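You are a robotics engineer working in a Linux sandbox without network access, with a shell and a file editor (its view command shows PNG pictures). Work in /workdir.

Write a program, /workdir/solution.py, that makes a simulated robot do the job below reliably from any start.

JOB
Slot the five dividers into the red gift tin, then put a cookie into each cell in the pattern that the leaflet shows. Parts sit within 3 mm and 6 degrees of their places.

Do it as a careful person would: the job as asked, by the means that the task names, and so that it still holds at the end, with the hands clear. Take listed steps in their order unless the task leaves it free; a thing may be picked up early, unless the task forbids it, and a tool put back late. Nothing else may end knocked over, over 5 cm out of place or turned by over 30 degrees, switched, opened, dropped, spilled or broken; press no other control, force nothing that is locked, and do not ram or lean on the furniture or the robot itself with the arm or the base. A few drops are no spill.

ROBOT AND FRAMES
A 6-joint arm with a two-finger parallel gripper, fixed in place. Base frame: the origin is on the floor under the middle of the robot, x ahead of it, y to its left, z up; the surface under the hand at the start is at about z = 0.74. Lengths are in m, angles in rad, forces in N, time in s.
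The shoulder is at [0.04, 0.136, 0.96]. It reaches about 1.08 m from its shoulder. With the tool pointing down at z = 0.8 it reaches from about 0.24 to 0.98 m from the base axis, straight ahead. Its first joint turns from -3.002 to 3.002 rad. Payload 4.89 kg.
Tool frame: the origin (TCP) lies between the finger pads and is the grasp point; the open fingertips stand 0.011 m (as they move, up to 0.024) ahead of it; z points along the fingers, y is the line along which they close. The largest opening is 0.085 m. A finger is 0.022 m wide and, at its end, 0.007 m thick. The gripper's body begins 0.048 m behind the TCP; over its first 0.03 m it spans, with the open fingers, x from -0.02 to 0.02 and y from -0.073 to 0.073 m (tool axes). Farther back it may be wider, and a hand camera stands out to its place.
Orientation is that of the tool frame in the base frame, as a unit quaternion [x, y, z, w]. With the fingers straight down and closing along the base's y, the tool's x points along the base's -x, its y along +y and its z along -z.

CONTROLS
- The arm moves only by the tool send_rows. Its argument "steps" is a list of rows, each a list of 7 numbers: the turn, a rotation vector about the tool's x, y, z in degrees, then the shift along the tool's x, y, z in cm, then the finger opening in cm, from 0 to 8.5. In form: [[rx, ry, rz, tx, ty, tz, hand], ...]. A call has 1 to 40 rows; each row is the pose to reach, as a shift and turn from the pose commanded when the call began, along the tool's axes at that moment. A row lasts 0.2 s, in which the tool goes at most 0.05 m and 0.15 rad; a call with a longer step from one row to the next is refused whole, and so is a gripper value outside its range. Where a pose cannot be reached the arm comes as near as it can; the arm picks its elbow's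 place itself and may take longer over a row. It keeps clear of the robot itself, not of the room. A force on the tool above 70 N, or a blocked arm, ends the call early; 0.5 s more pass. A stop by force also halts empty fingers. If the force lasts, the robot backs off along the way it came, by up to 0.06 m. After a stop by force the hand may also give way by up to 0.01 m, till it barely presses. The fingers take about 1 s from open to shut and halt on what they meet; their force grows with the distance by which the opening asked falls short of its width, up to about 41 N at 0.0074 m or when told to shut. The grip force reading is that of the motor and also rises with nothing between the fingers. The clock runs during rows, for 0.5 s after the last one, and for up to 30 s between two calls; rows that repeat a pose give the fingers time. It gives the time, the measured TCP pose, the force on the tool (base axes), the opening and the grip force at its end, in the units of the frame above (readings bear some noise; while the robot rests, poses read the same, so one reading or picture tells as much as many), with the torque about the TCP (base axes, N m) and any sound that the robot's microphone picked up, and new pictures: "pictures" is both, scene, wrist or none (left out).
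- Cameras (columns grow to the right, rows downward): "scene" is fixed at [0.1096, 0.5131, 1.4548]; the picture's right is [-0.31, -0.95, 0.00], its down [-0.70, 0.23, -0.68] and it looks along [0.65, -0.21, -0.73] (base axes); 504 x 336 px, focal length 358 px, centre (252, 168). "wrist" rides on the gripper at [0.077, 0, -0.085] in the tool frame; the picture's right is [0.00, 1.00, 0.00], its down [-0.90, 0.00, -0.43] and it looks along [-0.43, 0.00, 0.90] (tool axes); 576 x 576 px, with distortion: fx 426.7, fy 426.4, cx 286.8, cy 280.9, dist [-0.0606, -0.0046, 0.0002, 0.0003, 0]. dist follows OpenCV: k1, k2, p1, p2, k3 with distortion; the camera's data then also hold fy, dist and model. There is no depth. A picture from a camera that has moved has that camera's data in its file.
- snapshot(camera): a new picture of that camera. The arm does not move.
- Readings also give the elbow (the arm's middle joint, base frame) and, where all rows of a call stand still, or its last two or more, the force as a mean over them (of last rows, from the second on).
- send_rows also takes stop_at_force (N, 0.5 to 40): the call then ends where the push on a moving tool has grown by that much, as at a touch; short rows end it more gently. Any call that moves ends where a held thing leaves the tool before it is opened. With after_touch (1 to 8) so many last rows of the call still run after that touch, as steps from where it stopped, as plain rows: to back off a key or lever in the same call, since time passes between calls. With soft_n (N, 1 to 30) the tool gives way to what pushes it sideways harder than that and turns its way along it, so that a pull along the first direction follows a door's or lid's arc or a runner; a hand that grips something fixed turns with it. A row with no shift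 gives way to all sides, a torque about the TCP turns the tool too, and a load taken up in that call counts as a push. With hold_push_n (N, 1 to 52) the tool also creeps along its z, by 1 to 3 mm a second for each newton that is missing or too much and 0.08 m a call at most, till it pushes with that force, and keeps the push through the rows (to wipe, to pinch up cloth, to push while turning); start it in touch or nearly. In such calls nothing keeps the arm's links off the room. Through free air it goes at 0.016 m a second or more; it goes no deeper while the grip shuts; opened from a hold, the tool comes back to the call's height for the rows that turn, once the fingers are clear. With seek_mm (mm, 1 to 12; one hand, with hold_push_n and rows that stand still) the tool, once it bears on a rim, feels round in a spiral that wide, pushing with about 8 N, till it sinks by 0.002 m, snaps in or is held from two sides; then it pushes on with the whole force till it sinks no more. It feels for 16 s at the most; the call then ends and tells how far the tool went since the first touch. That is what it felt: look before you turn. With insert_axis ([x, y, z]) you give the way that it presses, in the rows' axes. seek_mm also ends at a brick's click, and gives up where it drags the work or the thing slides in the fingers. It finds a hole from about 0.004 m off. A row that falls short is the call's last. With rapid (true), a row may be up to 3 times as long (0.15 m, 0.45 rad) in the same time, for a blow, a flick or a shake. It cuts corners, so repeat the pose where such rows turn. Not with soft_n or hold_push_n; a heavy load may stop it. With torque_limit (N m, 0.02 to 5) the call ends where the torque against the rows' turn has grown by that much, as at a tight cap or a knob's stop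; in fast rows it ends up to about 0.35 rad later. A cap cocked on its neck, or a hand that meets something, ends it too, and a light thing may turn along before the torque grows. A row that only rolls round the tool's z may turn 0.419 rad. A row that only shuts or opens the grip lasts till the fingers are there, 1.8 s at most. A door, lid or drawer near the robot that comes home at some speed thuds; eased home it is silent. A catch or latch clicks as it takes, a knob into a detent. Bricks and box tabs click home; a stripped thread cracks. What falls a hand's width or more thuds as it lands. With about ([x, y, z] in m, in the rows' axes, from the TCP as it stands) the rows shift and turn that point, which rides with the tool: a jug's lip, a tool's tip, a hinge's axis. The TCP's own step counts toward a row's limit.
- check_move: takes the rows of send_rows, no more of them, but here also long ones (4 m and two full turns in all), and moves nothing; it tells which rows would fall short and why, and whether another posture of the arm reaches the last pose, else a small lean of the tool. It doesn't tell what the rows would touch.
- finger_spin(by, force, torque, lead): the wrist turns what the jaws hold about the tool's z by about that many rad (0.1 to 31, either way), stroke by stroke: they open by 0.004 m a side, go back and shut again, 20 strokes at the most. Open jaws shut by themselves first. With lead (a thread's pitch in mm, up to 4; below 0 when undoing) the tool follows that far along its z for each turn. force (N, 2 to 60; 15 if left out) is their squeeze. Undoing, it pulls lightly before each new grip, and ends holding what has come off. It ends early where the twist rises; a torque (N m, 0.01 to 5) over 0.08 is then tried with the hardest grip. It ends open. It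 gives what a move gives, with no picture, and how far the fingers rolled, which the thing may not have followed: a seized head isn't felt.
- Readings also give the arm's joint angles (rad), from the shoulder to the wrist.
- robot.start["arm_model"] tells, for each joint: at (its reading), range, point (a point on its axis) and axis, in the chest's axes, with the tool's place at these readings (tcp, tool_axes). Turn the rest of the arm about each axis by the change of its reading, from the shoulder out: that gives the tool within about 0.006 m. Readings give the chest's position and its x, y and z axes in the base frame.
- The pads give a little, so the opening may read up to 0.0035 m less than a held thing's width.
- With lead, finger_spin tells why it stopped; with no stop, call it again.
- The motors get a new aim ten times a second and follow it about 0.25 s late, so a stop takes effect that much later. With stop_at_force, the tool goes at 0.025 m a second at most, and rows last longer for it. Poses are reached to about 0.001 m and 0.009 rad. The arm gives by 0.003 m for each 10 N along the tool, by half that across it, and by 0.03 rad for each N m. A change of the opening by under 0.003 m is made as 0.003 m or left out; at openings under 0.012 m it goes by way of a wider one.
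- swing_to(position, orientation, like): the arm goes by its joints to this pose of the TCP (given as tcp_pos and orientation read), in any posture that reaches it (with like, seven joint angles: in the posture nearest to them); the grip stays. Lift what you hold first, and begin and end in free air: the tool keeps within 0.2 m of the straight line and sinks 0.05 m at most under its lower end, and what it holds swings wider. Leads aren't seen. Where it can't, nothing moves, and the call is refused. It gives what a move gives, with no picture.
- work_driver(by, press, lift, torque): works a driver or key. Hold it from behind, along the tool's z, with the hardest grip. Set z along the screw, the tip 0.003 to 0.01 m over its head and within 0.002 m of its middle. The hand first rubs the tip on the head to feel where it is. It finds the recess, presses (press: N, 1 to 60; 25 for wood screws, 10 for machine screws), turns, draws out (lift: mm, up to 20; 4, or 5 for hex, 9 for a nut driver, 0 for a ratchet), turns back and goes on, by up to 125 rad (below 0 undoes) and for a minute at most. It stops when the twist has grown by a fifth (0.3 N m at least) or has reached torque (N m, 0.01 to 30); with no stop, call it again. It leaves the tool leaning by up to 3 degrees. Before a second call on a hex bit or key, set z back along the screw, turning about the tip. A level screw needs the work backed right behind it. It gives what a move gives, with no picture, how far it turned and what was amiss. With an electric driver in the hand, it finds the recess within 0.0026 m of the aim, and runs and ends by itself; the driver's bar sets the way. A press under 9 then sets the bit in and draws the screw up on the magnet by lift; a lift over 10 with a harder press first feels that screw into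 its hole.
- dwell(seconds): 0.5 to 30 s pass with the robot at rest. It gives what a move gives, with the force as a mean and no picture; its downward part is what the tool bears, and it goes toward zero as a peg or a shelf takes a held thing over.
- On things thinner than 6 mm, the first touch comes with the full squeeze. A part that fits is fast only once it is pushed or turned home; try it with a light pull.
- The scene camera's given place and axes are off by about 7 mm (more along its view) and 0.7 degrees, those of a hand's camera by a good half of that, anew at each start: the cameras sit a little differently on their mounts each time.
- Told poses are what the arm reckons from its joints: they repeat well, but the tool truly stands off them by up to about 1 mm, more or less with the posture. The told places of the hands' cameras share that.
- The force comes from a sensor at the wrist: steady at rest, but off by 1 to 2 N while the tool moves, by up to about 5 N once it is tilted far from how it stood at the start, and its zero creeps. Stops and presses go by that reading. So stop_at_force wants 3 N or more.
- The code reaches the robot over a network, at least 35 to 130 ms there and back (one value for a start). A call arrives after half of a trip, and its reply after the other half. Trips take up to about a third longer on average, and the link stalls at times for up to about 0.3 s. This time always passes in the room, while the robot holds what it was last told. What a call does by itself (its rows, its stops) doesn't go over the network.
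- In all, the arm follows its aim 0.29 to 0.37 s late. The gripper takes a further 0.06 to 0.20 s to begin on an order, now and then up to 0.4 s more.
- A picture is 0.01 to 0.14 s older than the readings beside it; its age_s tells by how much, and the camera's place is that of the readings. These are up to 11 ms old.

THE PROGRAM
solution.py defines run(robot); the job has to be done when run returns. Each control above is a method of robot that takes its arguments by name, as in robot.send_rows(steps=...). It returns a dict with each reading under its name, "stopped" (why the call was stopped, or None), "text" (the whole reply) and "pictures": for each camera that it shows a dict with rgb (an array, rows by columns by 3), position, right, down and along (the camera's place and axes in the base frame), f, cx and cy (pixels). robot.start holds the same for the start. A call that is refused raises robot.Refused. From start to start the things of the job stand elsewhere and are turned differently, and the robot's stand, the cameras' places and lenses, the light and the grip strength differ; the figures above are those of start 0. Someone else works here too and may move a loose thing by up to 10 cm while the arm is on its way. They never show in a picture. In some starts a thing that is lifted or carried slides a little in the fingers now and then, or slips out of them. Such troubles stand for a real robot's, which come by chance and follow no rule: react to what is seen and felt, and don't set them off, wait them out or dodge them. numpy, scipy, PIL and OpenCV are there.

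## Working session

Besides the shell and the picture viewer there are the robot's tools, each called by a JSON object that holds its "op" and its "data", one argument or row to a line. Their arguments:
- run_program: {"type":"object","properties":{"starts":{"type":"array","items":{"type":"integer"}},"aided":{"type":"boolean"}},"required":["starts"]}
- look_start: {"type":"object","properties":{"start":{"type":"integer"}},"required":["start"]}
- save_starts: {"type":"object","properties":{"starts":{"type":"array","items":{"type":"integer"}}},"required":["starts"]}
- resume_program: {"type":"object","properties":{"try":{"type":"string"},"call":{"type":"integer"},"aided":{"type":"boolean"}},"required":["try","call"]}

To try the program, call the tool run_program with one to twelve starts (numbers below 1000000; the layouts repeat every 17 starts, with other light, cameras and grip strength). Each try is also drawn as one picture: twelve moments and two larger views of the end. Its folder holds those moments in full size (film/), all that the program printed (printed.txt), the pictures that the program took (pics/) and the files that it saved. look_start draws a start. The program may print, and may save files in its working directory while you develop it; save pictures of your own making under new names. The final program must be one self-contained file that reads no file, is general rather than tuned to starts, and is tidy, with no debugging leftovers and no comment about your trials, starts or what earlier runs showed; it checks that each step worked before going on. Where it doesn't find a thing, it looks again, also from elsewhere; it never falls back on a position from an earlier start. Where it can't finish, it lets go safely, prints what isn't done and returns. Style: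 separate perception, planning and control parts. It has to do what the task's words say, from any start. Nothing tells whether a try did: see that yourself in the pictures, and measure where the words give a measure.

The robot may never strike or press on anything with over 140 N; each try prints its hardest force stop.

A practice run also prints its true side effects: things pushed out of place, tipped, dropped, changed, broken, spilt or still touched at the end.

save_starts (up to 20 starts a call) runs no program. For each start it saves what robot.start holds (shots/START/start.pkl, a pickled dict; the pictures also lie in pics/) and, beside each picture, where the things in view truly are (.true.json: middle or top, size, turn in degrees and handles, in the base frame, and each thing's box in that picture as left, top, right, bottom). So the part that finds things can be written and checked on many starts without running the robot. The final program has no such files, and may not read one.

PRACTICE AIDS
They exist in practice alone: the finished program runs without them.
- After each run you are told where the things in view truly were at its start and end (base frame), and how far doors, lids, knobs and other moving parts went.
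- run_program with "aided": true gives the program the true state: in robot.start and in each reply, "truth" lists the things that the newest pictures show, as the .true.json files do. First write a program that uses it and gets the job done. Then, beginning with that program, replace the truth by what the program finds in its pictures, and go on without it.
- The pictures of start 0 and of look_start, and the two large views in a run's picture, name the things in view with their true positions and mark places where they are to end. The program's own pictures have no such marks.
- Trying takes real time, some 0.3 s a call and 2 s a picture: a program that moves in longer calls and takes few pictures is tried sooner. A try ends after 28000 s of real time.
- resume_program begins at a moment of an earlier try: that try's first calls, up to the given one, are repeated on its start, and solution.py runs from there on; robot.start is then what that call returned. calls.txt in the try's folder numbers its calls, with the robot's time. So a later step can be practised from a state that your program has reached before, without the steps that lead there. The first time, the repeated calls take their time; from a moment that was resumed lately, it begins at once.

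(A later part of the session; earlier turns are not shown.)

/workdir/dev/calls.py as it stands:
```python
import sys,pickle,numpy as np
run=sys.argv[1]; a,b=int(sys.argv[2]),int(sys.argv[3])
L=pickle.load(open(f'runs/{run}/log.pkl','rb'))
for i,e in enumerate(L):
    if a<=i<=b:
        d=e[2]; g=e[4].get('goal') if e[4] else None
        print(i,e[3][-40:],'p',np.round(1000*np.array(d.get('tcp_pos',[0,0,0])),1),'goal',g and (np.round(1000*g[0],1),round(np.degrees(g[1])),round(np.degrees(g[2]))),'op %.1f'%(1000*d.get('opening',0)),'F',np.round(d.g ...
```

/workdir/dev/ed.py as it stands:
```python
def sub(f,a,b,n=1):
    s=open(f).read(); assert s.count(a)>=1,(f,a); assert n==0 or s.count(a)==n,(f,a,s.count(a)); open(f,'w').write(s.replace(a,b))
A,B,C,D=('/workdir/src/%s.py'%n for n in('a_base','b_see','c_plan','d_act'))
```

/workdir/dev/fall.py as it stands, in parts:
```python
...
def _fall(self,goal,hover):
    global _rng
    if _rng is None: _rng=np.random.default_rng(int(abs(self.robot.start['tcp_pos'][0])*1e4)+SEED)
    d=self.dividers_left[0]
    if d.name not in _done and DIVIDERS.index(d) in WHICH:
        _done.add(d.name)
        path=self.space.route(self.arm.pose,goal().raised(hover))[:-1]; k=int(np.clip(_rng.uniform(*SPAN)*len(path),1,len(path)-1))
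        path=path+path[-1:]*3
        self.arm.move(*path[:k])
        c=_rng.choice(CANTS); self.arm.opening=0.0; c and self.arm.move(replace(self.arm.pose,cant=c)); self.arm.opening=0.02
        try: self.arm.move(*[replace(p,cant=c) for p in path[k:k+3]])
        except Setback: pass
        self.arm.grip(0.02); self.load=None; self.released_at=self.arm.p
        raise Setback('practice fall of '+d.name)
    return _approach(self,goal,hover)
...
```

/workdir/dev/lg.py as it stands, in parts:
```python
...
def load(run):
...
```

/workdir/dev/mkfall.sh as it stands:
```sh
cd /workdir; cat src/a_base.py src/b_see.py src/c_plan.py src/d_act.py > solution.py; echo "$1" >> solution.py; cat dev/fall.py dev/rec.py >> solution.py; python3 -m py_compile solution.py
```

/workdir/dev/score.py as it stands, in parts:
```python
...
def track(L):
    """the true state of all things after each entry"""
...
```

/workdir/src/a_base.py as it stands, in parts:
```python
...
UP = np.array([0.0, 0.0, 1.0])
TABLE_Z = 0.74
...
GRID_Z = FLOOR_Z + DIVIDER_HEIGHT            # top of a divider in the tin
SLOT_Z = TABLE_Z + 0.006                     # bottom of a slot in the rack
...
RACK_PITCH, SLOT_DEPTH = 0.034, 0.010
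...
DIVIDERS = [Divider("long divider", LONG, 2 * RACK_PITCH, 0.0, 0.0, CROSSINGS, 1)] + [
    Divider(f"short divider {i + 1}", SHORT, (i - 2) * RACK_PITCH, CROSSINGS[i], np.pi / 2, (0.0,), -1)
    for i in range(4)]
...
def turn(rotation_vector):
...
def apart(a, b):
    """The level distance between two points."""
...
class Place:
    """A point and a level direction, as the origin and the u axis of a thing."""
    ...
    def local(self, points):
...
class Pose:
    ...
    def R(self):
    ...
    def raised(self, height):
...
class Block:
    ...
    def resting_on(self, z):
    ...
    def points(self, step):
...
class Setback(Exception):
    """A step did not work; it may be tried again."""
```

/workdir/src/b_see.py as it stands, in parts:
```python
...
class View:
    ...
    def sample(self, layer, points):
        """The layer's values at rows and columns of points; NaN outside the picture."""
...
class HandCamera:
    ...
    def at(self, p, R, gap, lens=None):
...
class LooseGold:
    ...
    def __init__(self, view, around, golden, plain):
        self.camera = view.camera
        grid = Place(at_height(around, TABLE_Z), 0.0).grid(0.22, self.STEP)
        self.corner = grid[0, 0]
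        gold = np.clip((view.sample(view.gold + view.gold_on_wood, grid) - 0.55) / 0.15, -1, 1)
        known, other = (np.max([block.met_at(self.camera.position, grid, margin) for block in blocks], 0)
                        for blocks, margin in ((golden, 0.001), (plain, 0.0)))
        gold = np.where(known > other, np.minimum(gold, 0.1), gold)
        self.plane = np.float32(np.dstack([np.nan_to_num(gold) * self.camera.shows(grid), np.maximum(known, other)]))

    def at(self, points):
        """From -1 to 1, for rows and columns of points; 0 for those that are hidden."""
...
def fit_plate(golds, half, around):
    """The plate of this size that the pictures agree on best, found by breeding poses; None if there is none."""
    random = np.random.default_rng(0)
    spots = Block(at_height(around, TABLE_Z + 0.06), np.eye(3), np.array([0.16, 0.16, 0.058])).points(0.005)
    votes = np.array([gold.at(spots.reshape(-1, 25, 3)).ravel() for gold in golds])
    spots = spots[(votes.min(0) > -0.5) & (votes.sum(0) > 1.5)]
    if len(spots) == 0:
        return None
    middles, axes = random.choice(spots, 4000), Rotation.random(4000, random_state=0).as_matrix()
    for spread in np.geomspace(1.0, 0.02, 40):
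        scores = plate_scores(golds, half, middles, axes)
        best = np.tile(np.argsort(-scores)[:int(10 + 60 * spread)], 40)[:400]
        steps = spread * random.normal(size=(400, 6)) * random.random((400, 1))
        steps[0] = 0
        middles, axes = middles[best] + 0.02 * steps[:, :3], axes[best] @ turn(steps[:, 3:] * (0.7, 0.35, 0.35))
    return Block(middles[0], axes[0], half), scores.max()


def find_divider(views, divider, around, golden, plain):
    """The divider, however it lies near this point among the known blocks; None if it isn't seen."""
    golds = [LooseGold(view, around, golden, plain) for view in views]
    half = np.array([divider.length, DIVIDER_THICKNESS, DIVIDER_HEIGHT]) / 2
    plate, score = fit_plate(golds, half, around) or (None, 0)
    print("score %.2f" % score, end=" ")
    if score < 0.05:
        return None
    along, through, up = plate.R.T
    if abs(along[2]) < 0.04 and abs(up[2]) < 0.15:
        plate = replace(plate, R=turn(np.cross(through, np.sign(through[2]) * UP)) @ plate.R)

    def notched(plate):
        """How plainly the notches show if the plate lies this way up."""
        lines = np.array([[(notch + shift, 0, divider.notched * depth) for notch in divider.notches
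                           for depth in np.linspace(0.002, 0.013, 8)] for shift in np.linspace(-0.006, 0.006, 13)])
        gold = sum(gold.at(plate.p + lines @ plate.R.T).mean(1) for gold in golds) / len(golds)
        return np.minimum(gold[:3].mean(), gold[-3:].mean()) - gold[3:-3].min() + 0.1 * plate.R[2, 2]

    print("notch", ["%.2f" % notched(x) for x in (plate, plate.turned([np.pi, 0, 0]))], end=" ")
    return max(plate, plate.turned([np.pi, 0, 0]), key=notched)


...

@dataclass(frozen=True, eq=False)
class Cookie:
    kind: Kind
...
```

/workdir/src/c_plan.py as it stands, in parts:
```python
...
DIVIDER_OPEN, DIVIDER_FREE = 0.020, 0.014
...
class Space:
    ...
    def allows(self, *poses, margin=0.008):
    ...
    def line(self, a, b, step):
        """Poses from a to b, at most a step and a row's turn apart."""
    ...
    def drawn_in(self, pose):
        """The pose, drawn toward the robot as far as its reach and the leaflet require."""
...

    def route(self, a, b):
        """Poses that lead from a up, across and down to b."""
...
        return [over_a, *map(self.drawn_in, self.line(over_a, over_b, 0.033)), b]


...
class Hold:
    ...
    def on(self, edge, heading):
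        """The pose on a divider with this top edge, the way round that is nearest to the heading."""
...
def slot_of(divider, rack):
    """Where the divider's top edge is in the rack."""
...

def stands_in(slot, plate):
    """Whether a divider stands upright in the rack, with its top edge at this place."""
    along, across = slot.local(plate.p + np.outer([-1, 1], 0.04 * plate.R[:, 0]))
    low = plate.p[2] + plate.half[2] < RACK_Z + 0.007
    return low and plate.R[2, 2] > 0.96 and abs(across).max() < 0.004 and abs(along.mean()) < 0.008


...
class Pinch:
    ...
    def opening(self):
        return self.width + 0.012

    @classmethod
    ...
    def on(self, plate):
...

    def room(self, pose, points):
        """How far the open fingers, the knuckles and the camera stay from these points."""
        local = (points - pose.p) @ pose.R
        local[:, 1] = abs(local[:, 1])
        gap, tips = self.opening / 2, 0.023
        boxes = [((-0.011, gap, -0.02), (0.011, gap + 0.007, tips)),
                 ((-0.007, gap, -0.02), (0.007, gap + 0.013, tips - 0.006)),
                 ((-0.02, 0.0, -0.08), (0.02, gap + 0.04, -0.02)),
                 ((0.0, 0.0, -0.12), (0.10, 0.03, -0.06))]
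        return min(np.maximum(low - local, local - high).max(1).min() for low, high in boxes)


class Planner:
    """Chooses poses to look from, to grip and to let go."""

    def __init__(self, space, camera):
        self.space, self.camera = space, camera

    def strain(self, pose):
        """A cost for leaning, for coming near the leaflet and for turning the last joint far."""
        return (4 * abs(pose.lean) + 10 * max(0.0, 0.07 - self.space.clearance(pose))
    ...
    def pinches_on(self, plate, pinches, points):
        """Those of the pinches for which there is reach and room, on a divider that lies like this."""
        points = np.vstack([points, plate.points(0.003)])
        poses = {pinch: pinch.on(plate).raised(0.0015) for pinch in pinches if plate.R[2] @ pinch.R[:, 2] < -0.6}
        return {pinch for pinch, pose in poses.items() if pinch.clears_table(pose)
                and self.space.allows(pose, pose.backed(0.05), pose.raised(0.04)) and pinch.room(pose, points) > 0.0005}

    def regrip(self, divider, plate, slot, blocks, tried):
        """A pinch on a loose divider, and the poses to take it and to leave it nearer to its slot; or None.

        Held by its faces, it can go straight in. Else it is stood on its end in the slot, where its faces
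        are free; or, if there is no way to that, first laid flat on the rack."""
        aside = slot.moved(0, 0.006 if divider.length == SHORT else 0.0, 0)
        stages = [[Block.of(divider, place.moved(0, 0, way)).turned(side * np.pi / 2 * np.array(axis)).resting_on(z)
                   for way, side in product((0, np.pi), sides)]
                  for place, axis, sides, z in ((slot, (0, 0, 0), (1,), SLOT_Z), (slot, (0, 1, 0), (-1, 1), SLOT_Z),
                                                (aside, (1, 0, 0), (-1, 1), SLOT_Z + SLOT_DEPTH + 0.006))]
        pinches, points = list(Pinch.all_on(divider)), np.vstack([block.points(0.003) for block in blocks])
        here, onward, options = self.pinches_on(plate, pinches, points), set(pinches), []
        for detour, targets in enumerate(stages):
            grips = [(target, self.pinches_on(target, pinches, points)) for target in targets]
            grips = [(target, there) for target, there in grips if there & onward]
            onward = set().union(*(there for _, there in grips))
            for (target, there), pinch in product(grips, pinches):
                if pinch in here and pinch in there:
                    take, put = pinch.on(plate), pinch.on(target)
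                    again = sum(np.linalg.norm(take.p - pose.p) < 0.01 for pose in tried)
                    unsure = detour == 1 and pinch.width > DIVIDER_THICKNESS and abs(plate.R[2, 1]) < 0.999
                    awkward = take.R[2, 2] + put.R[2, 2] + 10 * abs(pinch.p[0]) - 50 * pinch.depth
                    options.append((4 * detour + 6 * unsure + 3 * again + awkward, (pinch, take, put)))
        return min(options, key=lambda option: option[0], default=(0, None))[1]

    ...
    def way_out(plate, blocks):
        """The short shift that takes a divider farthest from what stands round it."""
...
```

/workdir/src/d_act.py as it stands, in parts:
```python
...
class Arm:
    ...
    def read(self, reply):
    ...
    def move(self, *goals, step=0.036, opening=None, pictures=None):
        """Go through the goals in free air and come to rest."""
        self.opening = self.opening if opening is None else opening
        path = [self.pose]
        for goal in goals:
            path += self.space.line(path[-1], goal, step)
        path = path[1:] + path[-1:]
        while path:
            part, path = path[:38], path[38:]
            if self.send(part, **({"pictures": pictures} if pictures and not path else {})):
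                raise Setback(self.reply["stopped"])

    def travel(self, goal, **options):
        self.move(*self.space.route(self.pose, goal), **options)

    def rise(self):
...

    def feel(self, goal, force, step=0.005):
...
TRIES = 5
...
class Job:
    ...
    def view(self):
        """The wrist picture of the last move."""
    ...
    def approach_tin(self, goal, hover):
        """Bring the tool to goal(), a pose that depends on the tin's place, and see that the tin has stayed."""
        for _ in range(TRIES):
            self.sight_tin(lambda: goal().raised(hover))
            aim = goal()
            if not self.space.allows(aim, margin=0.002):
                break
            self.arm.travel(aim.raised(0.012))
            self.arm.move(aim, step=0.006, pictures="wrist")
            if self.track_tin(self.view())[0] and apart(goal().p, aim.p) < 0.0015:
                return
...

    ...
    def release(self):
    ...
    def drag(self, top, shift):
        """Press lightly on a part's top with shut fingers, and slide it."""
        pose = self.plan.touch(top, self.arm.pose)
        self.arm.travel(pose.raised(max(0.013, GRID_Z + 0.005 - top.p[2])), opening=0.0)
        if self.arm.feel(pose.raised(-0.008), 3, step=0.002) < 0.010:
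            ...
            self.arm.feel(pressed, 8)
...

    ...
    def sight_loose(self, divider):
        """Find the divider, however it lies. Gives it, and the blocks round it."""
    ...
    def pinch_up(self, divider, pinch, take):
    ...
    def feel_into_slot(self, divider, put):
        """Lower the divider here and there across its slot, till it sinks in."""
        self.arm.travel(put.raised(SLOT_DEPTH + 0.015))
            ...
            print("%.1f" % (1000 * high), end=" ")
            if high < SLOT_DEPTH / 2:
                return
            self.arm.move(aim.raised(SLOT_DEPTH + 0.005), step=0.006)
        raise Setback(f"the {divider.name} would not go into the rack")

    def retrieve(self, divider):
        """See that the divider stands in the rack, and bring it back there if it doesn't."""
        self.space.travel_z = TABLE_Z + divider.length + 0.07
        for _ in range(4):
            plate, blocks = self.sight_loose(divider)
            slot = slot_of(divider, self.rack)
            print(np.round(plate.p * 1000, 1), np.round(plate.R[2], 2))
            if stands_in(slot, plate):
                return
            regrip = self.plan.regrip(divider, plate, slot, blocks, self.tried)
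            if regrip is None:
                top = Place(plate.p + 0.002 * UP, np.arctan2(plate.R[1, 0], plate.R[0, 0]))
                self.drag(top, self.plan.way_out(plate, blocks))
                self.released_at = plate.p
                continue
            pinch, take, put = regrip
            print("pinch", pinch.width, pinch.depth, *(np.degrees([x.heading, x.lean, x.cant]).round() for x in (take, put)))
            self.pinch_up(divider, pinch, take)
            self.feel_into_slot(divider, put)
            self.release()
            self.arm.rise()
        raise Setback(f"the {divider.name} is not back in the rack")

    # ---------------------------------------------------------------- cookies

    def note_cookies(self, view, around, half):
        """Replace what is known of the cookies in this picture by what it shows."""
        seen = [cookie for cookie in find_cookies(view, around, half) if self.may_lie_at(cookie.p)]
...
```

View /workdir/v/a.png

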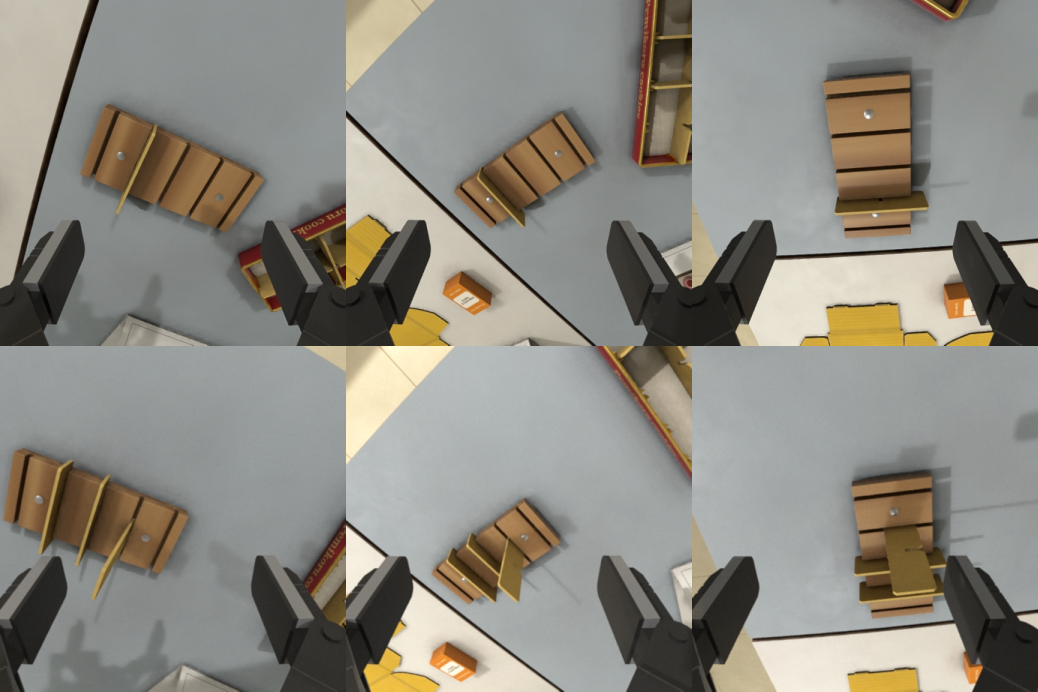

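```bash
cd /workdir && cat > dev/t_probe.py <<'E'
exec(open('/workdir/dev/env.py').read())
for run in sys.argv[1:]:
  L=pickle.load(open(f'runs/{run}/log.pkl','rb')); T=track(L); first=True; out=''
  for i,e in enumerate(L):
    if 'feel_into_slot/feel' in e[3]:
        d=e[2]; rack=Place(*e[4]['rack']); dv=DIVIDERS[5-e[4]['nd']]; slot=slot_of(dv,rack); p=np.array(d['tcp_pos'])
        t=min([t for t in d['truth'] if 'divider' in t['name']] or [None],key=lambda t:t and np.linalg.norm(np.array(t['centre'])-p-0.02*Rot.from_quat(d['orientation']).as_matrix()[:,2]))
        if t and first: out='%d uv %s z %s tilt %s yaw %s op %.1f F %s'%(i,np.round(1000*np.array(slot.local(np.array(t['centre']))),1),t['foot_top_z'],t['tilt'],t['yaw'],1000*d['opening'],d['wrist_force']); n=0
        first=False; n+=1
    elif 'feel_into_slot' not in e[3] and not first: first=True; print(out,'probes',n)
E
python3 dev/t_probe.py 032_start4 032_start2 | head -24
```

```text
55 uv [-0.9  6.4] z [0.756, 0.759] tilt 90 yaw -135.0 op 29.9 F [-0.1, 0.0, 1.2] probes 1
72 uv [1.2 0. ] z [0.746, 0.833] tilt 90 yaw -95.0 op 29.9 F [-0.7, 0.8, 0.6] probes 1
86 uv [6.9 0. ] z [0.746, 0.776] tilt 0 yaw -135.0 op 2.3 F [0.0, 1.0, 0.2] probes 1
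142 uv [0.4 1.6] z [0.756, 0.843] tilt 91 yaw 18.0 op 29.9 F [0.5, -0.4, 1.2] probes 13
198 uv [0.4 1.6] z [0.746, 0.833] tilt 91 yaw -10.0 op 29.9 F [0.7, -0.2, 1.1] probes 1
212 uv [34.4  0.3] z [0.745, 0.799] tilt 16 yaw 45.0 op 2.3 F [0.2, 0.1, 0.1] probes 13
266 uv [ 0.4 -1.3] z [0.756, 0.843] tilt 89 yaw -85.0 op 29.9 F [-0.9, -0.1, 1.4] probes 6
295 uv [3.3 0.2] z [0.746, 0.777] tilt 1 yaw 45.0 op 2.3 F [-0.4, 0.1, 0.7] probes 1
337 uv [ 0.6 -0.6] z [0.746, 0.832] tilt 90 yaw 116.0 op 29.9 F [-1.0, 0.7, 0.8] probes 1
351 uv [9.1 6.5] z [0.756, 0.764] tilt 91 yaw 46.0 op 29.9 F [-0.8, 0.6, 0.5] probes 1
367 uv [ 0.6 -0.6] z [0.756, 0.842] tilt 90 yaw -132.0 op 29.9 F [-1.1, 0.5, 1.3] probes 2
384 uv [5.6 0.1] z [0.746, 0.777] tilt 1 yaw 45.0 op 2.3 F [-0.5, 1.2, 0.8] probes 1
427 uv [-0.3  0.5] z [0.746, 0.833] tilt 90 yaw -9.0 op 29.9 F [-0.9, 1.2, 1.3] probes 1
441 uv [ 4.7 -0.2] z [0.746, 0.778] tilt 1 yaw 45.0 op 2.3 F [-0.6, 0.9, 0.9] probes 1
465 uv [ 4.7 -0.2] z [0.746, 0.776] tilt 0 yaw 45.0 op 27.5 F [-1.1, -0.1, 1.6] probes 1
492 uv [ 4.7 -0.2] z [0.746, 0.776] tilt 0 yaw 45.0 op 26.7 F [-0.6, 0.1, 1.6] probes 1
527 uv [ 4.7 -0.2] z [0.746, 0.776] tilt 0 yaw 45.0 op 27.5 F [-0.4, -0.2, 1.7] probes 1
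552 uv [ 4.7 -0.2] z [0.746, 0.776] tilt 0 yaw 45.0 op 27.3 F [-0.6, 0.4, 1.0] probes 1
45 uv [-0.7 -1.2] z [0.756, 0.842] tilt 90 yaw -89.0 op 30.0 F [-0.5, 1.7, 0.7] probes 4
156 uv [10.  -0.6] z [0.756, 0.787] tilt 1 yaw 45.0 op 2.4 F [-0.2, 1.6, -0.3] probes 2
174 uv [ 0.1 -0.5] z [0.746, 0.776] tilt 0 yaw 45.0 op 2.4 F [-0.9, -0.5, 1.0] probes 1
213 uv [ 0.4 -0.3] z [0.756, 0.787] tilt 1 yaw -135.0 op 2.4 F [-0.3, 0.3, 1.2] probes 2
259 uv [-0.5 -1.1] z [0.756, 0.842] tilt 90 yaw 70.0 op 30.0 F [-1.1, 1.8, 0.2] probes 2
```

```bash
cd /workdir && python3 - <<'E'
exec(open('/workdir/dev/ed.py').read())
sub(B,'''        gold = np.clip((view.sample(view.gold + view.gold_on_wood, grid) - 0.55) / 0.15, -1, 1)
''','''        gold = np.clip((0.36 - abs(view.sample(view.gold + view.gold_on_wood, grid) - 0.91)) / 0.15, -1, 1)
''')
sub(B,"np.array([0.16, 0.16, 0.058])).points(0.005)","np.array([0.12, 0.12, 0.058])).points(0.005)")
sub(B,"spots.reshape(-1, 25, 3)","spots.reshape(25, -1, 3)")
s=open(C).read(); a=s.index('def stands_in('); b=s.index('@dataclass(frozen=True, eq=False)\nclass Pinch')
s=s[:a]+'''def stood_in(slot, plate):
    """The divider as it stands in this slot, whichever way up; None if it isn't about there."""
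    upright = turn(slot.angle * UP)
    square = np.round(upright.T @ plate.R)
    stood = replace(plate, p=slot.at(slot.local(plate.p)[0]), R=upright @ square).resting_on(SLOT_Z)
    near = np.linalg.norm(stood.p - plate.p) < 0.004 + 0.2 * (stood.p[2] - SLOT_Z) and apart(stood.p, slot.p) < 0.03
    return stood if near and square[1, 1] and np.linalg.norm(stood.R - plate.R) < 0.25 else None


'''+s[b:]; open(C,'w').write(s)
sub(C,"options.append((4 * detour + 6 * unsure + 3 * again + awkward, (pinch, take, put)))","options.append((4 * detour + 6 * unsure + 3 * again + awkward, (pinch, target)))")
sub(C,"A pinch on a loose divider, and the poses to take it and to leave it nearer to its slot; or None.","A pinch on a loose divider, and how to leave it nearer to standing in its slot; or None.")
sub(C,"        return self.width + 0.012\n","        return max(DIVIDER_OPEN, self.width + 0.010)\n")
s=open(D).read(); a=s.index('    def retrieve('); b=s.index('    # ---------------------------------------------------------------- cookies')
s=s[:a]+'''    def retrieve(self, divider):
        """See that the divider stands in the rack, and bring it back there if it doesn't."""
        self.space.travel_z = TABLE_Z + divider.length + 0.07
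        slot, stood = slot_of(divider, self.rack), None
        for _ in range(TRIES):
            if stood is None:
                plate, blocks = self.sight_loose(divider)
                stood = stood_in(slot, plate)
                print(np.round(plate.p * 1000, 1), np.round(plate.R[2], 2), stood is not None)
            if stood and stood.R[2, 2] > 0.5 and apart(stood.p, slot.p) < 0.008:
                return
            plate = stood or plate
            pinch, target = self.plan.regrip(divider, plate, slot, blocks, self.tried) or (None, None)
            if pinch:
                print("pinch", pinch.width, pinch.depth, *(np.degrees([x.heading, x.lean, x.cant]).round() for x in (pinch.on(plate), pinch.on(target))))
                self.pinch_up(divider, pinch, pinch.on(plate))
                self.feel_into_slot(divider, pinch.on(target))
                stood = stood_in(slot, target)
            elif abs(plate.R[2, 1]) > 0.5:
                print("drag")
                top = Place(plate.p + 0.002 * UP, np.arctan2(plate.R[1, 0], plate.R[0, 0]))
                self.drag(top, self.plan.way_out(plate, blocks))
            else:
                break
        raise Setback(f"the {divider.name} is not back in the rack")

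'''+s[b:]; open(D,'w').write(s)
sub(D,'''            if high < SLOT_DEPTH / 2:
                return
''','''            if high < SLOT_DEPTH / 2:
                self.release()
                self.arm.rise()
                return
''')
sub(D,'"""Lower the divider here and there across its slot, till it sinks in."""','"""Lower the divider here and there across its slot till it is down, and leave it."""')
sub(D,"max(0.013, GRID_Z + 0.005 - top.p[2])","max(0.02, GRID_Z + 0.005 - top.p[2])")
E
sed -i 's/score %.2f" % score/s%.2f" % score/' src/b_see.py
python3 dev/t_all.py 032_start4 2>&1 | tail -12 | cut -c1-140
sh dev/mkfall.sh "SEED=3; WHICH=(0,1,2,3,4); SPAN=(0.25,0.95); CANTS=(0.4,-0.4,0)"
```

```text
032_start4 8 s0.29 notch ['0.00', '-0.00'] err [ 0.1 -0.9  6.7] dz [6.9 6.5] tilt 90 90 yaw 135.0 135
032_start4 9 s0.54 notch ['-0.05', '-0.25'] err [-0.9 -0.6  1.8] dz [1.3 1.3] tilt 90 90 yaw 135.0 135
032_start4 10 s0.30 notch ['0.05', '0.00'] err [-0.7 -1.3  4.8] dz [4.6 5. ] tilt 90 91 yaw 135.0 126
032_start4 11 s0.24 notch ['-0.10', '0.37'] err [-0.1 -0.7  3. ] dz [2.6 3.4] tilt 0 1 yaw 45.0 44
032_start4 12 s0.83 notch ['1.19', '0.00'] err [-0.7 -0.4  1.6] dz [1.1 2.1] tilt 90 90 yaw 70.0 69
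032_start4 13 s0.30 notch ['0.00', '0.03'] err [-1.  -1.2  3.3] dz [3.1 3.6] tilt 90 91 yaw 135.0 117
032_start4 14 s0.81 notch ['0.98', '-0.00'] err [-0.5 -0.2  1.6] dz [1.1 1.1] tilt 90 90 yaw 46.0 46
032_start4 15 s0.33 notch ['-0.05', '-0.07'] err [-0.5 -1.3  4.9] dz [4.9 5. ] tilt 90 91 yaw 135.0 -49
032_start4 16 s0.25 notch ['-0.10', '0.34'] err [-0.5 -0.7  3.5] dz [2.8 4.2] tilt 0 1 yaw 45.0 45
032_start4 17 s0.82 notch ['1.01', '0.00'] err [-0.9 -1.   1.2] dz [0.7 0.7] tilt 90 90 yaw 37.0 -143
032_start4 18 s0.35 notch ['0.00', '0.00'] err [-0.7 -1.2  5.2] dz [4.9 5.5] tilt 90 89 yaw 135.0 -75
032_start4 19 s0.26 notch ['0.30', '-0.10'] err [-1.2 -0.5  1.4] dz [1.4 1.5] tilt 0 1 yaw 45.0 44
```

{"op": "run_program", "data": {
  "starts": [2,4],
  "aided": true
}}

```text
start 2: the program ran to its end; ended at 98 s after 35 calls; force stops 0; side effects: none; picture: runs/033_start2/film.png
truly, at the start (base frame, m): gift tin middle [0.734, 0.407, 0.752], turned -130.0 degrees; long divider middle [1.005, 0.181, 0.761], turned 45.0 degrees; short divider middle [0.909, 0.277, 0.761], turned 45.0 degrees; short divider middle [0.933, 0.253, 0.761], turned 45.0 degrees; short divider middle [0.957, 0.229, 0.761], turned 45.0 degrees; short divider middle [0.981, 0.205, 0.761], turned 45.0 degrees; pineapple tart middle [0.587, 0.576, 0.755], turned -115.0 degrees; pineapple tart middle [0.627, 0.532, 0.755], turned -146.0 degrees; pandan cookie middle [0.667, 0.647, 0.752], turned 51.0 degrees; pandan cookie middle [0.709, 0.602, 0.752], turned 6.0 degrees; chocolate cashew cookie middle [0.508, 0.504, 0.754], turned 104.0 degrees; chocolate cashew cookie middle [0.549, 0.46, 0.754], turned -162.0 degrees; strawberry cookie middle [0.627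, 0.611, 0.752], turned 76.0 degrees; strawberry cookie middle [0.669, 0.567, 0.752], turned -129.0 degrees; snow cookie middle [0.548, 0.541, 0.754], turned 121.0 degrees; snow cookie middle [0.587, 0.493, 0.754], turned -11.0 degrees
truly, at the end (base frame, m): gift tin middle [0.734, 0.407, 0.752], turned -130.0 degrees; long divider middle [0.963, 0.212, 0.757], turned 45.0 degrees; short divider middle [0.909, 0.277, 0.761], turned 45.0 degrees; short divider middle [0.933, 0.253, 0.761], turned 45.0 degrees; short divider middle [0.956, 0.23, 0.761], turned 45.0 degrees; short divider middle [0.982, 0.204, 0.761], turned 45.0 degrees; pineapple tart middle [0.587, 0.576, 0.755], turned -115.0 degrees; pineapple tart middle [0.627, 0.532, 0.755], turned -146.0 degrees; pandan cookie middle [0.667, 0.647, 0.752], turned 51.0 degrees; pandan cookie middle [0.709, 0.602, 0.752], turned 6.0 degrees; chocolate cashew cookie middle [0.508, 0.504, 0.754], turned 104.0 degrees; chocolate cashew cookie middle [0.549, 0.46, 0.754], turned -162.0 degrees; strawberry cookie middle [0.627, 0.611, 0.752], turned 76.0 degrees; strawberry cookie middle [0.669, 0.567, 0.752], turned -129.0 degrees; snow cookie middle [0.548, 0.541, 0.754], turned 121.0 degrees; snow cookie middle [0.587, 0.493, 0.754], turned -11.0 degrees
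Setback: practice fall of long divider
s0.74 notch ['0.53', '-0.02'] err [-0.  0. -0.] z [0.756, 0.758] tilt 90 [964.9 212.2 756.6] [0. 1. 0.] False
drag
Stopped: row 1 steps farther than a row can; nothing moved
Not done: long divider, short divider 1, short divider 2, short divider 3, short divider 4, cell 1, cell 2, cell 3, cell 4, cell 5, cell 6, cell 7, cell 8, cell 9, cell 10

start 4: the program ran to its end; ended at 836 s after 207 calls; force stops 0; side effects: none; picture: runs/033_start4/film.png
truly, at the start (base frame, m): gift tin middle [0.625, 0.413, 0.752], turned 13.0 degrees; long divider middle [0.828, 0.216, 0.761], turned 45.0 degrees; short divider middle [0.732, 0.312, 0.761], turned 45.0 degrees; short divider middle [0.756, 0.288, 0.761], turned 45.0 degrees; short divider middle [0.78, 0.264, 0.761], turned 45.0 degrees; short divider middle [0.804, 0.24, 0.761], turned 45.0 degrees; pineapple tart middle [0.45, 0.622, 0.755], turned -112.0 degrees; pineapple tart middle [0.493, 0.581, 0.755], turned -143.0 degrees; pandan cookie middle [0.526, 0.698, 0.752], turned 54.0 degrees; pandan cookie middle [0.571, 0.655, 0.752], turned 9.0 degrees; chocolate cashew cookie middle [0.375, 0.547, 0.754], turned 107.0 degrees; chocolate cashew cookie middle [0.419, 0.504, 0.754], turned -159.0 degrees; strawberry cookie middle [0.489, 0.66, 0.752], turned 79.0 degrees; strawberry cookie middle [0.533, 0.619, 0.752], turned -126.0 degrees; snow cookie middle [0.414, 0.586, 0.754], turned 124.0 degrees; snow cookie middle [0.455, 0.54, 0.754], turned -8.0 degrees
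truly, at the end (base frame, m): gift tin middle [0.625, 0.413, 0.752], turned 13.0 degrees; long divider middle [0.625, 0.413, 0.759], turned -167.0 degrees; short divider middle [0.727, 0.321, 0.758], turned -135.0 degrees; short divider middle [0.758, 0.314, 0.757], turned 44.0 degrees; short divider middle [0.783, 0.252, 0.757], turned 51.0 degrees; short divider middle [0.804, 0.239, 0.761], turned 45.0 degrees; pineapple tart middle [0.45, 0.622, 0.755], turned -112.0 degrees; pineapple tart middle [0.493, 0.581, 0.755], turned -143.0 degrees; pandan cookie middle [0.526, 0.698, 0.752], turned 54.0 degrees; pandan cookie middle [0.571, 0.655, 0.752], turned 9.0 degrees; chocolate cashew cookie middle [0.375, 0.547, 0.754], turned 107.0 degrees; chocolate cashew cookie middle [0.419, 0.504, 0.754], turned -159.0 degrees; strawberry cookie middle [0.489, 0.66, 0.752], turned 79.0 degrees; strawberry cookie middle [0.533, 0.619, 0.752], turned -126.0 degrees; snow cookie middle [0.414, 0.586, 0.754], turned 124.0 degrees; snow cookie middle [0.455, 0.54, 0.754], turned -8.0 degrees
k: the fingers missed the long divider
s0.78 notch ['0.03', '0.00'] err [-3.  2. -0.] z [0.776, 0.779] tilt 90 [785.  257.1 776.9] [ 0.  1. -0.] False
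pinch 0.03 0.008 [136.  45.  -0.] [135. -45.   0.]
-3.5 pinch 0.003 0.014 [45. 45. -0.] [-135.  -45.   -0.]
Setback: the fingers missed the long divider
s0.24 notch ['-0.03', '-0.01'] err [-0.  1. 10.] z [0.746, 0.965] tilt 82 [829.  236.2 865. ] [ 0.98 -0.13  0.13] False
pinch 0.003 0.014 [-130.  -37.    9.] [45. 45. -0.]
0.2 Setback: practice fall of short divider 1
s0.51 notch ['0.01', '0.87'] err [ 0. -1.  1.] z [0.759, 0.781] tilt 88 [564.3 372.4 771.2] [-0.21  0.98  0.01] False
pinch 0.03 0.008 [94. -3.  1.] [-135.  -15.    0.]
3.0 s0.83 notch ['-0.00', '0.27'] err [ 2. -2. -3.] z [0.754, 0.762] tilt 80 [730.3 317.5 755.3] [-0. -1.  0.] False
drag
s0.83 notch ['-0.00', '0.37'] err [ 1. -1. -3.] z [0.754, 0.762] tilt 80 [729.5 317.8 755.5] [-0. -1.  0.] False
drag
s0.84 notch ['0.42', '-0.00'] err [ 1. -1. -2.] z [0.754, 0.762] tilt 80 [728.8 317.5 755.7] [-0. -1.  0.] False
pinch 0.03 0.0025 [43. 45. -0.] [-45. -45.  -0.]
Setback: the fingers met something at the short divider 1
s0.84 notch ['0.17', '-0.00'] err [ 5. -3. -2.] z [0.754, 0.762] tilt 80 [731.7 317.3 755.6] [-0. -1.  0.] False
drag
s0.84 notch ['-0.00', '0.22'] err [ 4. -3. -3.] z [0.754, 0.762] tilt 80 [731.4 317.4 755.4] [-0. -1.  0.] False
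drag
s0.84 notch ['0.14', '-0.00'] err [ 4. -2. -2.] z [0.754, 0.762] tilt 79 [730.9 317.8 755.7] [-0. -1.  0.] False
drag
s0.84 notch ['0.35', '-0.00'] err [ 1. -2. -2.] z [0.754, 0.762] tilt 79 [728.3 317.7 756. ] [0. 1. 0.] False
pinch 0.03 0.0025 [42. 45. -0.] [-45. -45.  -0.]
-7.7 pinch 0.003 0.014 [-135.  -45.   -0.] [45. 45. -0.]
Setback: the fingers missed the short divider 1
s0.82 notch ['0.54', '-0.00'] err [ 0. -2. -2.] z [0.753, 0.762] tilt 79 [727.1 319.5 755.7] [0. 1. 0.] False
pinch 0.03 0.0025 [45. 45. -0.] [-45. -45.  -0.]
Setback: the fingers met something at the short divider 1
s0.82 notch ['-0.00', '0.47'] err [ 0. -2. -2.] z [0.754, 0.762] tilt 79 [727.2 319.4 755.9] [0. 1. 0.] False
pinch 0.03 0.0025 [44. 45. -0.] [-45. -45.  -0.]
Setback: the fingers met something at the short divider 1
s0.82 notch ['0.44', '-0.00'] err [ 0. -2. -2.] z [0.754, 0.762] tilt 79 [727.4 319.4 756. ] [-0. -1.  0.] False
pinch 0.03 0.0025 [44. 45. -0.] [-45. -45.  -0.]
Setback: the fingers met something at the short divider 1
Not done: short divider 1, short divider 2, short divider 3, short divider 4
```

```bash
cd /workdir && python3 dev/calls.py 033_start2 22 36 | cut -c1-190; tail -3 runs/033_start2/calls.txt | cut -c1-600; head -12 runs/033_start4/printed.txt | cut -c1-150; python3 - <<'E'
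exec(open('/workdir/dev/env.py').read())
L=pickle.load(open('runs/033_start4/log.pkl','rb')); prev=None
for i,e in enumerate(L):
    T=[t for t in e[2].get('truth',[]) if t['name']=='short divider']
    if len(T)==4:
        k=[t['tilt'] for t in T]
        if k!=prev: print(i,e[3][-50:],k,[t['centre'] for t in T][:3])
        prev=k
    if i>110: break
E
```

```text
22 trieve/_sl2/sight_loose/look/travel/move p [ 824.9  250.1 1018.2] goal (array([ 825. ,  249.9, 1018. ]), -109, 0) op 85.2 F [-0.4 -0.4  0.6] n 13 
23 trieve/_sl2/sight_loose/look/travel/move p [ 776.8  266.9 1018.2] goal (array([ 776.6,  266.7, 1018. ]), -172, 0) op 85.2 F [-0.2 -0.2  0.6] n 12 
24 trieve/_sl2/sight_loose/look/travel/move p [ 817.1  290.  1018. ] goal (array([ 817.2,  289.8, 1018. ]), -230, 0) op 85.2 F [-0.6 -0.4  0.3] n 11 
25 trieve/_sl2/sight_loose/look/travel/move p [ 923.7  261.2 1018. ] goal (array([ 923.8,  261.3, 1018. ]), 67, 14) op 85.2 F [ 0.  -0.1  0.1] n 12 
26 _work/retrieve/drag/travel/move p [965.7 213.3 803.7] goal (array([966.3, 213.6, 803.9]), 45, 5) op 0.0 F [-0.5 -0.3  0.3] n 13 
27 _work/retrieve/drag/feel p [966.2 214.  783.1] goal (array([966.3, 213.6, 775.5]), 45, 5) op 0.0 F [-0.3  0.   1. ] n 15 stopped in row 14: the force on the tool changed by as much 
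28 _work/retrieve/drag/feel p [966.1 214.  783.1] goal (array([966.3, 213.5, 782. ]), 45, 5) op 0.0 F [-0.3 -0.1  2.2] n 1 
29 _work/retrieve/drag/feel p [959.5 215.9 782.9] goal (array([947.8, 221.2, 782. ]), 45, 5) op 0.0 F [ 0.9 -1.3  2.1] n 20 stopped in row 12: the force on the tool changed by as much 
30 _work/retrieve/drag/rise/move p [958.  216.7 910.3] goal (array([ 959.8,  216.2, 1028. ]), 45, 5) op 0.0 F [ 0.  -0.3  0.4] n 22 
31 trieve/_sl2/sight_loose/look/travel/move p [956.5 216.1 921.4] goal (array([ 867.4,  284.1, 1028. ]), 285, 24) op 85.2 F [-0.5 -0.3 -0.4] n 38 
32 withdraw/let_go/rise/move p [955.4 215.8 933. ] goal (array([ 956.5,  216.1, 1028. ]), 45, 5) op 85.2 F [-0.6  0.  -0.3] n 10 
33 withdraw/travel/move p [953.7 215.4 942.9] goal (array([857.9, 193.8, 990. ]), 45, 0) op 85.2 F [-1.  -0.3  0. ] n 11 
34  p [0 0 0] goal None op 0.0 F [0 0 0] n 0 
32 97.4 s send_rows
33 98.4 s send_rows
34 98.5 s snapshot
Setback: practice fall of long divider
s0.80 notch ['0.09', '0.00'] err [-0. -2. -2.] z [0.756, 0.759] tilt 90 [765.6 273.2 754.9] [ 0. -1. -0.] False
pinch 0.03 0.008 [44. 45. -0.] [135. -45.   0.]
-7.8 pinch 0.003 0.014 [-135.  -45.   -0.] [45. 45. -0.]
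Setback: the fingers missed the long divider
s0.78 notch ['0.03', '0.00'] err [-3.  2. -0.] z [0.776, 0.779] tilt 90 [785.  257.1 776.9] [ 0.  1. -0.] False
pinch 0.03 0.008 [136.  45.  -0.] [135. -45.   0.]
-3.5 pinch 0.003 0.014 [45. 45. -0.] [-135.  -45.   -0.]
Setback: the fingers missed the long divider
s0.24 notch ['-0.03', '-0.01'] err [-0.  1. 10.] z [0.746, 0.965] tilt 82 [829.  236.2 865. ] [ 0.98 -0.13  0.13] False
pinch 0.003 0.014 [-130.  -37.    9.] [45. 45. -0.]
0.2 Setback: practice fall of short divider 1
0  [0, 0, 0, 0] [[0.732, 0.312, 0.761], [0.756, 0.288, 0.761], [0.78, 0.264, 0.761]]
17 _work/slot_in/_fall/move [0, 7, 0, 0] [[0.732, 0.312, 0.761], [0.755, 0.289, 0.761], [0.78, 0.264, 0.761]]
26 _work/retrieve/pinch_up/feel [0, 1, 0, 0] [[0.732, 0.312, 0.761], [0.756, 0.288, 0.761], [0.78, 0.264, 0.761]]
27 _work/retrieve/pinch_up/take/grip [0, 7, 7, 0] [[0.732, 0.312, 0.761], [0.757, 0.287, 0.762], [0.779, 0.265, 0.762]]
28 _work/retrieve/pinch_up/move [0, 22, 23, 0] [[0.732, 0.312, 0.761], [0.756, 0.287, 0.783], [0.779, 0.265, 0.783]]
29 _work/retrieve/feel_into_slot/travel/move [4, 90, 90, 0] [[0.731, 0.313, 0.761], [0.753, 0.31, 0.757], [0.783, 0.252, 0.757]]
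32 _work/retrieve/feel_into_slot/release/grip [2, 90, 90, 0] [[0.732, 0.312, 0.761], [0.753, 0.309, 0.757], [0.783, 0.252, 0.757]]
88 _work/slot_in/grip_divider/take/grip [0, 90, 90, 0] [[0.731, 0.312, 0.761], [0.753, 0.309, 0.757], [0.783, 0.252, 0.757]]
90 _work/slot_in/_fall/move [1, 90, 90, 0] [[0.604, 0.374, 0.819], [0.753, 0.309, 0.757], [0.783, 0.252, 0.757]]
91 _work/slot_in/_fall/move [22, 90, 90, 0] [[0.595, 0.374, 0.821], [0.753, 0.309, 0.757], [0.783, 0.252, 0.757]]
92 _work/slot_in/_fall/move [88, 90, 90, 0] [[0.564, 0.373, 0.77], [0.753, 0.309, 0.757], [0.783, 0.252, 0.757]]
104 _work/retrieve/feel_into_slot/travel/move [89, 90, 90, 0] [[0.729, 0.318, 0.787], [0.753, 0.309, 0.757], [0.783, 0.252, 0.757]]
107 _work/retrieve/feel_into_slot/release/grip [80, 90, 90, 0] [[0.728, 0.319, 0.758], [0.753, 0.309, 0.757], [0.783, 0.252, 0.757]]
```

```bash
cd /workdir && python3 - <<'E'
exec(open('/workdir/dev/ed.py').read())
s=open(C).read(); a=s.index('    def room(self, pose, points):'); b=s.index('class Planner:')
s=s[:a]+'''    def clears(self, pose, points, held):
        """Whether the hand is clear of these points, and all but its fingers clear of the held points too."""
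        gap = self.opening / 2
        fingers = [((-0.011, 0.0, -0.02), (0.011, gap + 0.007, 0.023)), ((-0.007, 0.0, -0.02), (0.007, gap + 0.013, 0.017))]
        body = [((-0.02, 0.0, -0.08), (0.02, gap + 0.04, -0.02)), ((0.0, 0.0, -0.12), (0.10, 0.03, -0.06))]
        for boxes, things in ((body, held), (fingers + body, points)):
            local = (things - pose.p) @ pose.R
            local[:, 1] = abs(local[:, 1])
            if any(np.maximum(low - local, local - high).max(1).min() < 0.0005 for low, high in boxes):
                return False
        return True


'''+s[b:]; open(C,'w').write(s)
sub(C,'''        points = np.vstack([points, plate.points(0.003)])
''','''        held = plate.points(0.005)
''')
sub(C,"and pinch.room(pose, points) > 0.0005}","and pinch.clears(pose, points, held)}")
sub(C,"SLOT_Z + SLOT_DEPTH + 0.006","SLOT_Z + SLOT_DEPTH + 0.005")
sub(C,'''    def route(self, a, b):
        """Poses that lead from a up, across and down to b."""
        over_a, over_b = (pose.raised(max(0.0, self.travel_z - pose.p[2])) for pose in (a, b))
        return [over_a, *map(self.drawn_in, self.line(over_a, over_b, 0.033)), b]
''','''    def over(self, pose):
        return pose.raised(max(0.0, self.travel_z - pose.p[2]))

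    def route(self, *poses):
        """Poses within reach that lead from the first of these through the others."""
        return [self.drawn_in(pose) for a, b in zip(poses, poses[1:]) if a.p is not b.p
                for pose in self.line(a, b, 0.033)]
''')
sub(C,"        return pose.raised(max(0.0, self.travel_z - pose.p[2]))\n","        return pose if pose.p[2] > self.travel_z - 0.002 else pose.raised(self.travel_z - pose.p[2])\n")
sub(C,"if a.p is not b.p\n                for pose in","if a is not b for pose in")
sub(D,'''        self.move(*self.space.route(self.pose, goal), **options)
''','''        """Go up, across and down to the goal."""
        start, over = self.pose, self.space.over
        self.move(*self.space.route(start, over(start), over(goal), goal)[:-1], goal, **options)
''')
sub(D,'''        self.move(self.pose.raised(max(0.0, self.space.travel_z - self.aim_p[2])), step=0.012)
''','''        start = self.pose
        self.move(*self.space.route(start, self.space.over(start)), step=0.012)
''')
sub(D,'''                raise Setback(self.reply["stopped"])
''','''                raise Setback(self.reply["stopped"])
            if np.linalg.norm(self.p - part[-1].p) > 0.008:
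                raise Setback("the arm fell short of its aim")
''')
sub(D,'''            if high < SLOT_DEPTH / 2:
''','''            if high < -0.007:
                break
            if high < SLOT_DEPTH / 2:
''')
sub(D,"self.space.allows(aim, margin=0.002)","self.space.allows(aim, margin=0.003)")
E
sed -i 's/path=self.space.route(self.arm.pose,goal().raised(hover))\[:-1\]/st=self.arm.pose; path=self.space.route(st,self.space.over(st),self.space.over(goal().raised(hover)))/' dev/fall.py
sh dev/mkfall.sh "SEED=4; WHICH=(0,1,2,3,4); SPAN=(0.1,1.0); CANTS=(0,)"; sed -n '/def move(/,/def feel/p' src/d_act.py
```

```text
    def move(self, *goals, step=0.036, opening=None, pictures=None):
        """Go through the goals in free air and come to rest."""
        self.opening = self.opening if opening is None else opening
        path = [self.pose]
        for goal in goals:
            path += self.space.line(path[-1], goal, step)
        path = path[1:] + path[-1:]
        while path:
            part, path = path[:38], path[38:]
            if self.send(part, **({"pictures": pictures} if pictures and not path else {})):
                raise Setback(self.reply["stopped"])
            if np.linalg.norm(self.p - part[-1].p) > 0.008:
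                raise Setback("the arm fell short of its aim")

    def travel(self, goal, **options):
        """Go up, across and down to the goal."""
        start, over = self.pose, self.space.over
        self.move(*self.space.route(start, over(start), over(goal), goal)[:-1], goal, **options)

    def rise(self):
        start = self.pose
        self.move(*self.space.route(start, self.space.over(start)), step=0.012)

    def feel(self, goal, force, step=0.005):
```

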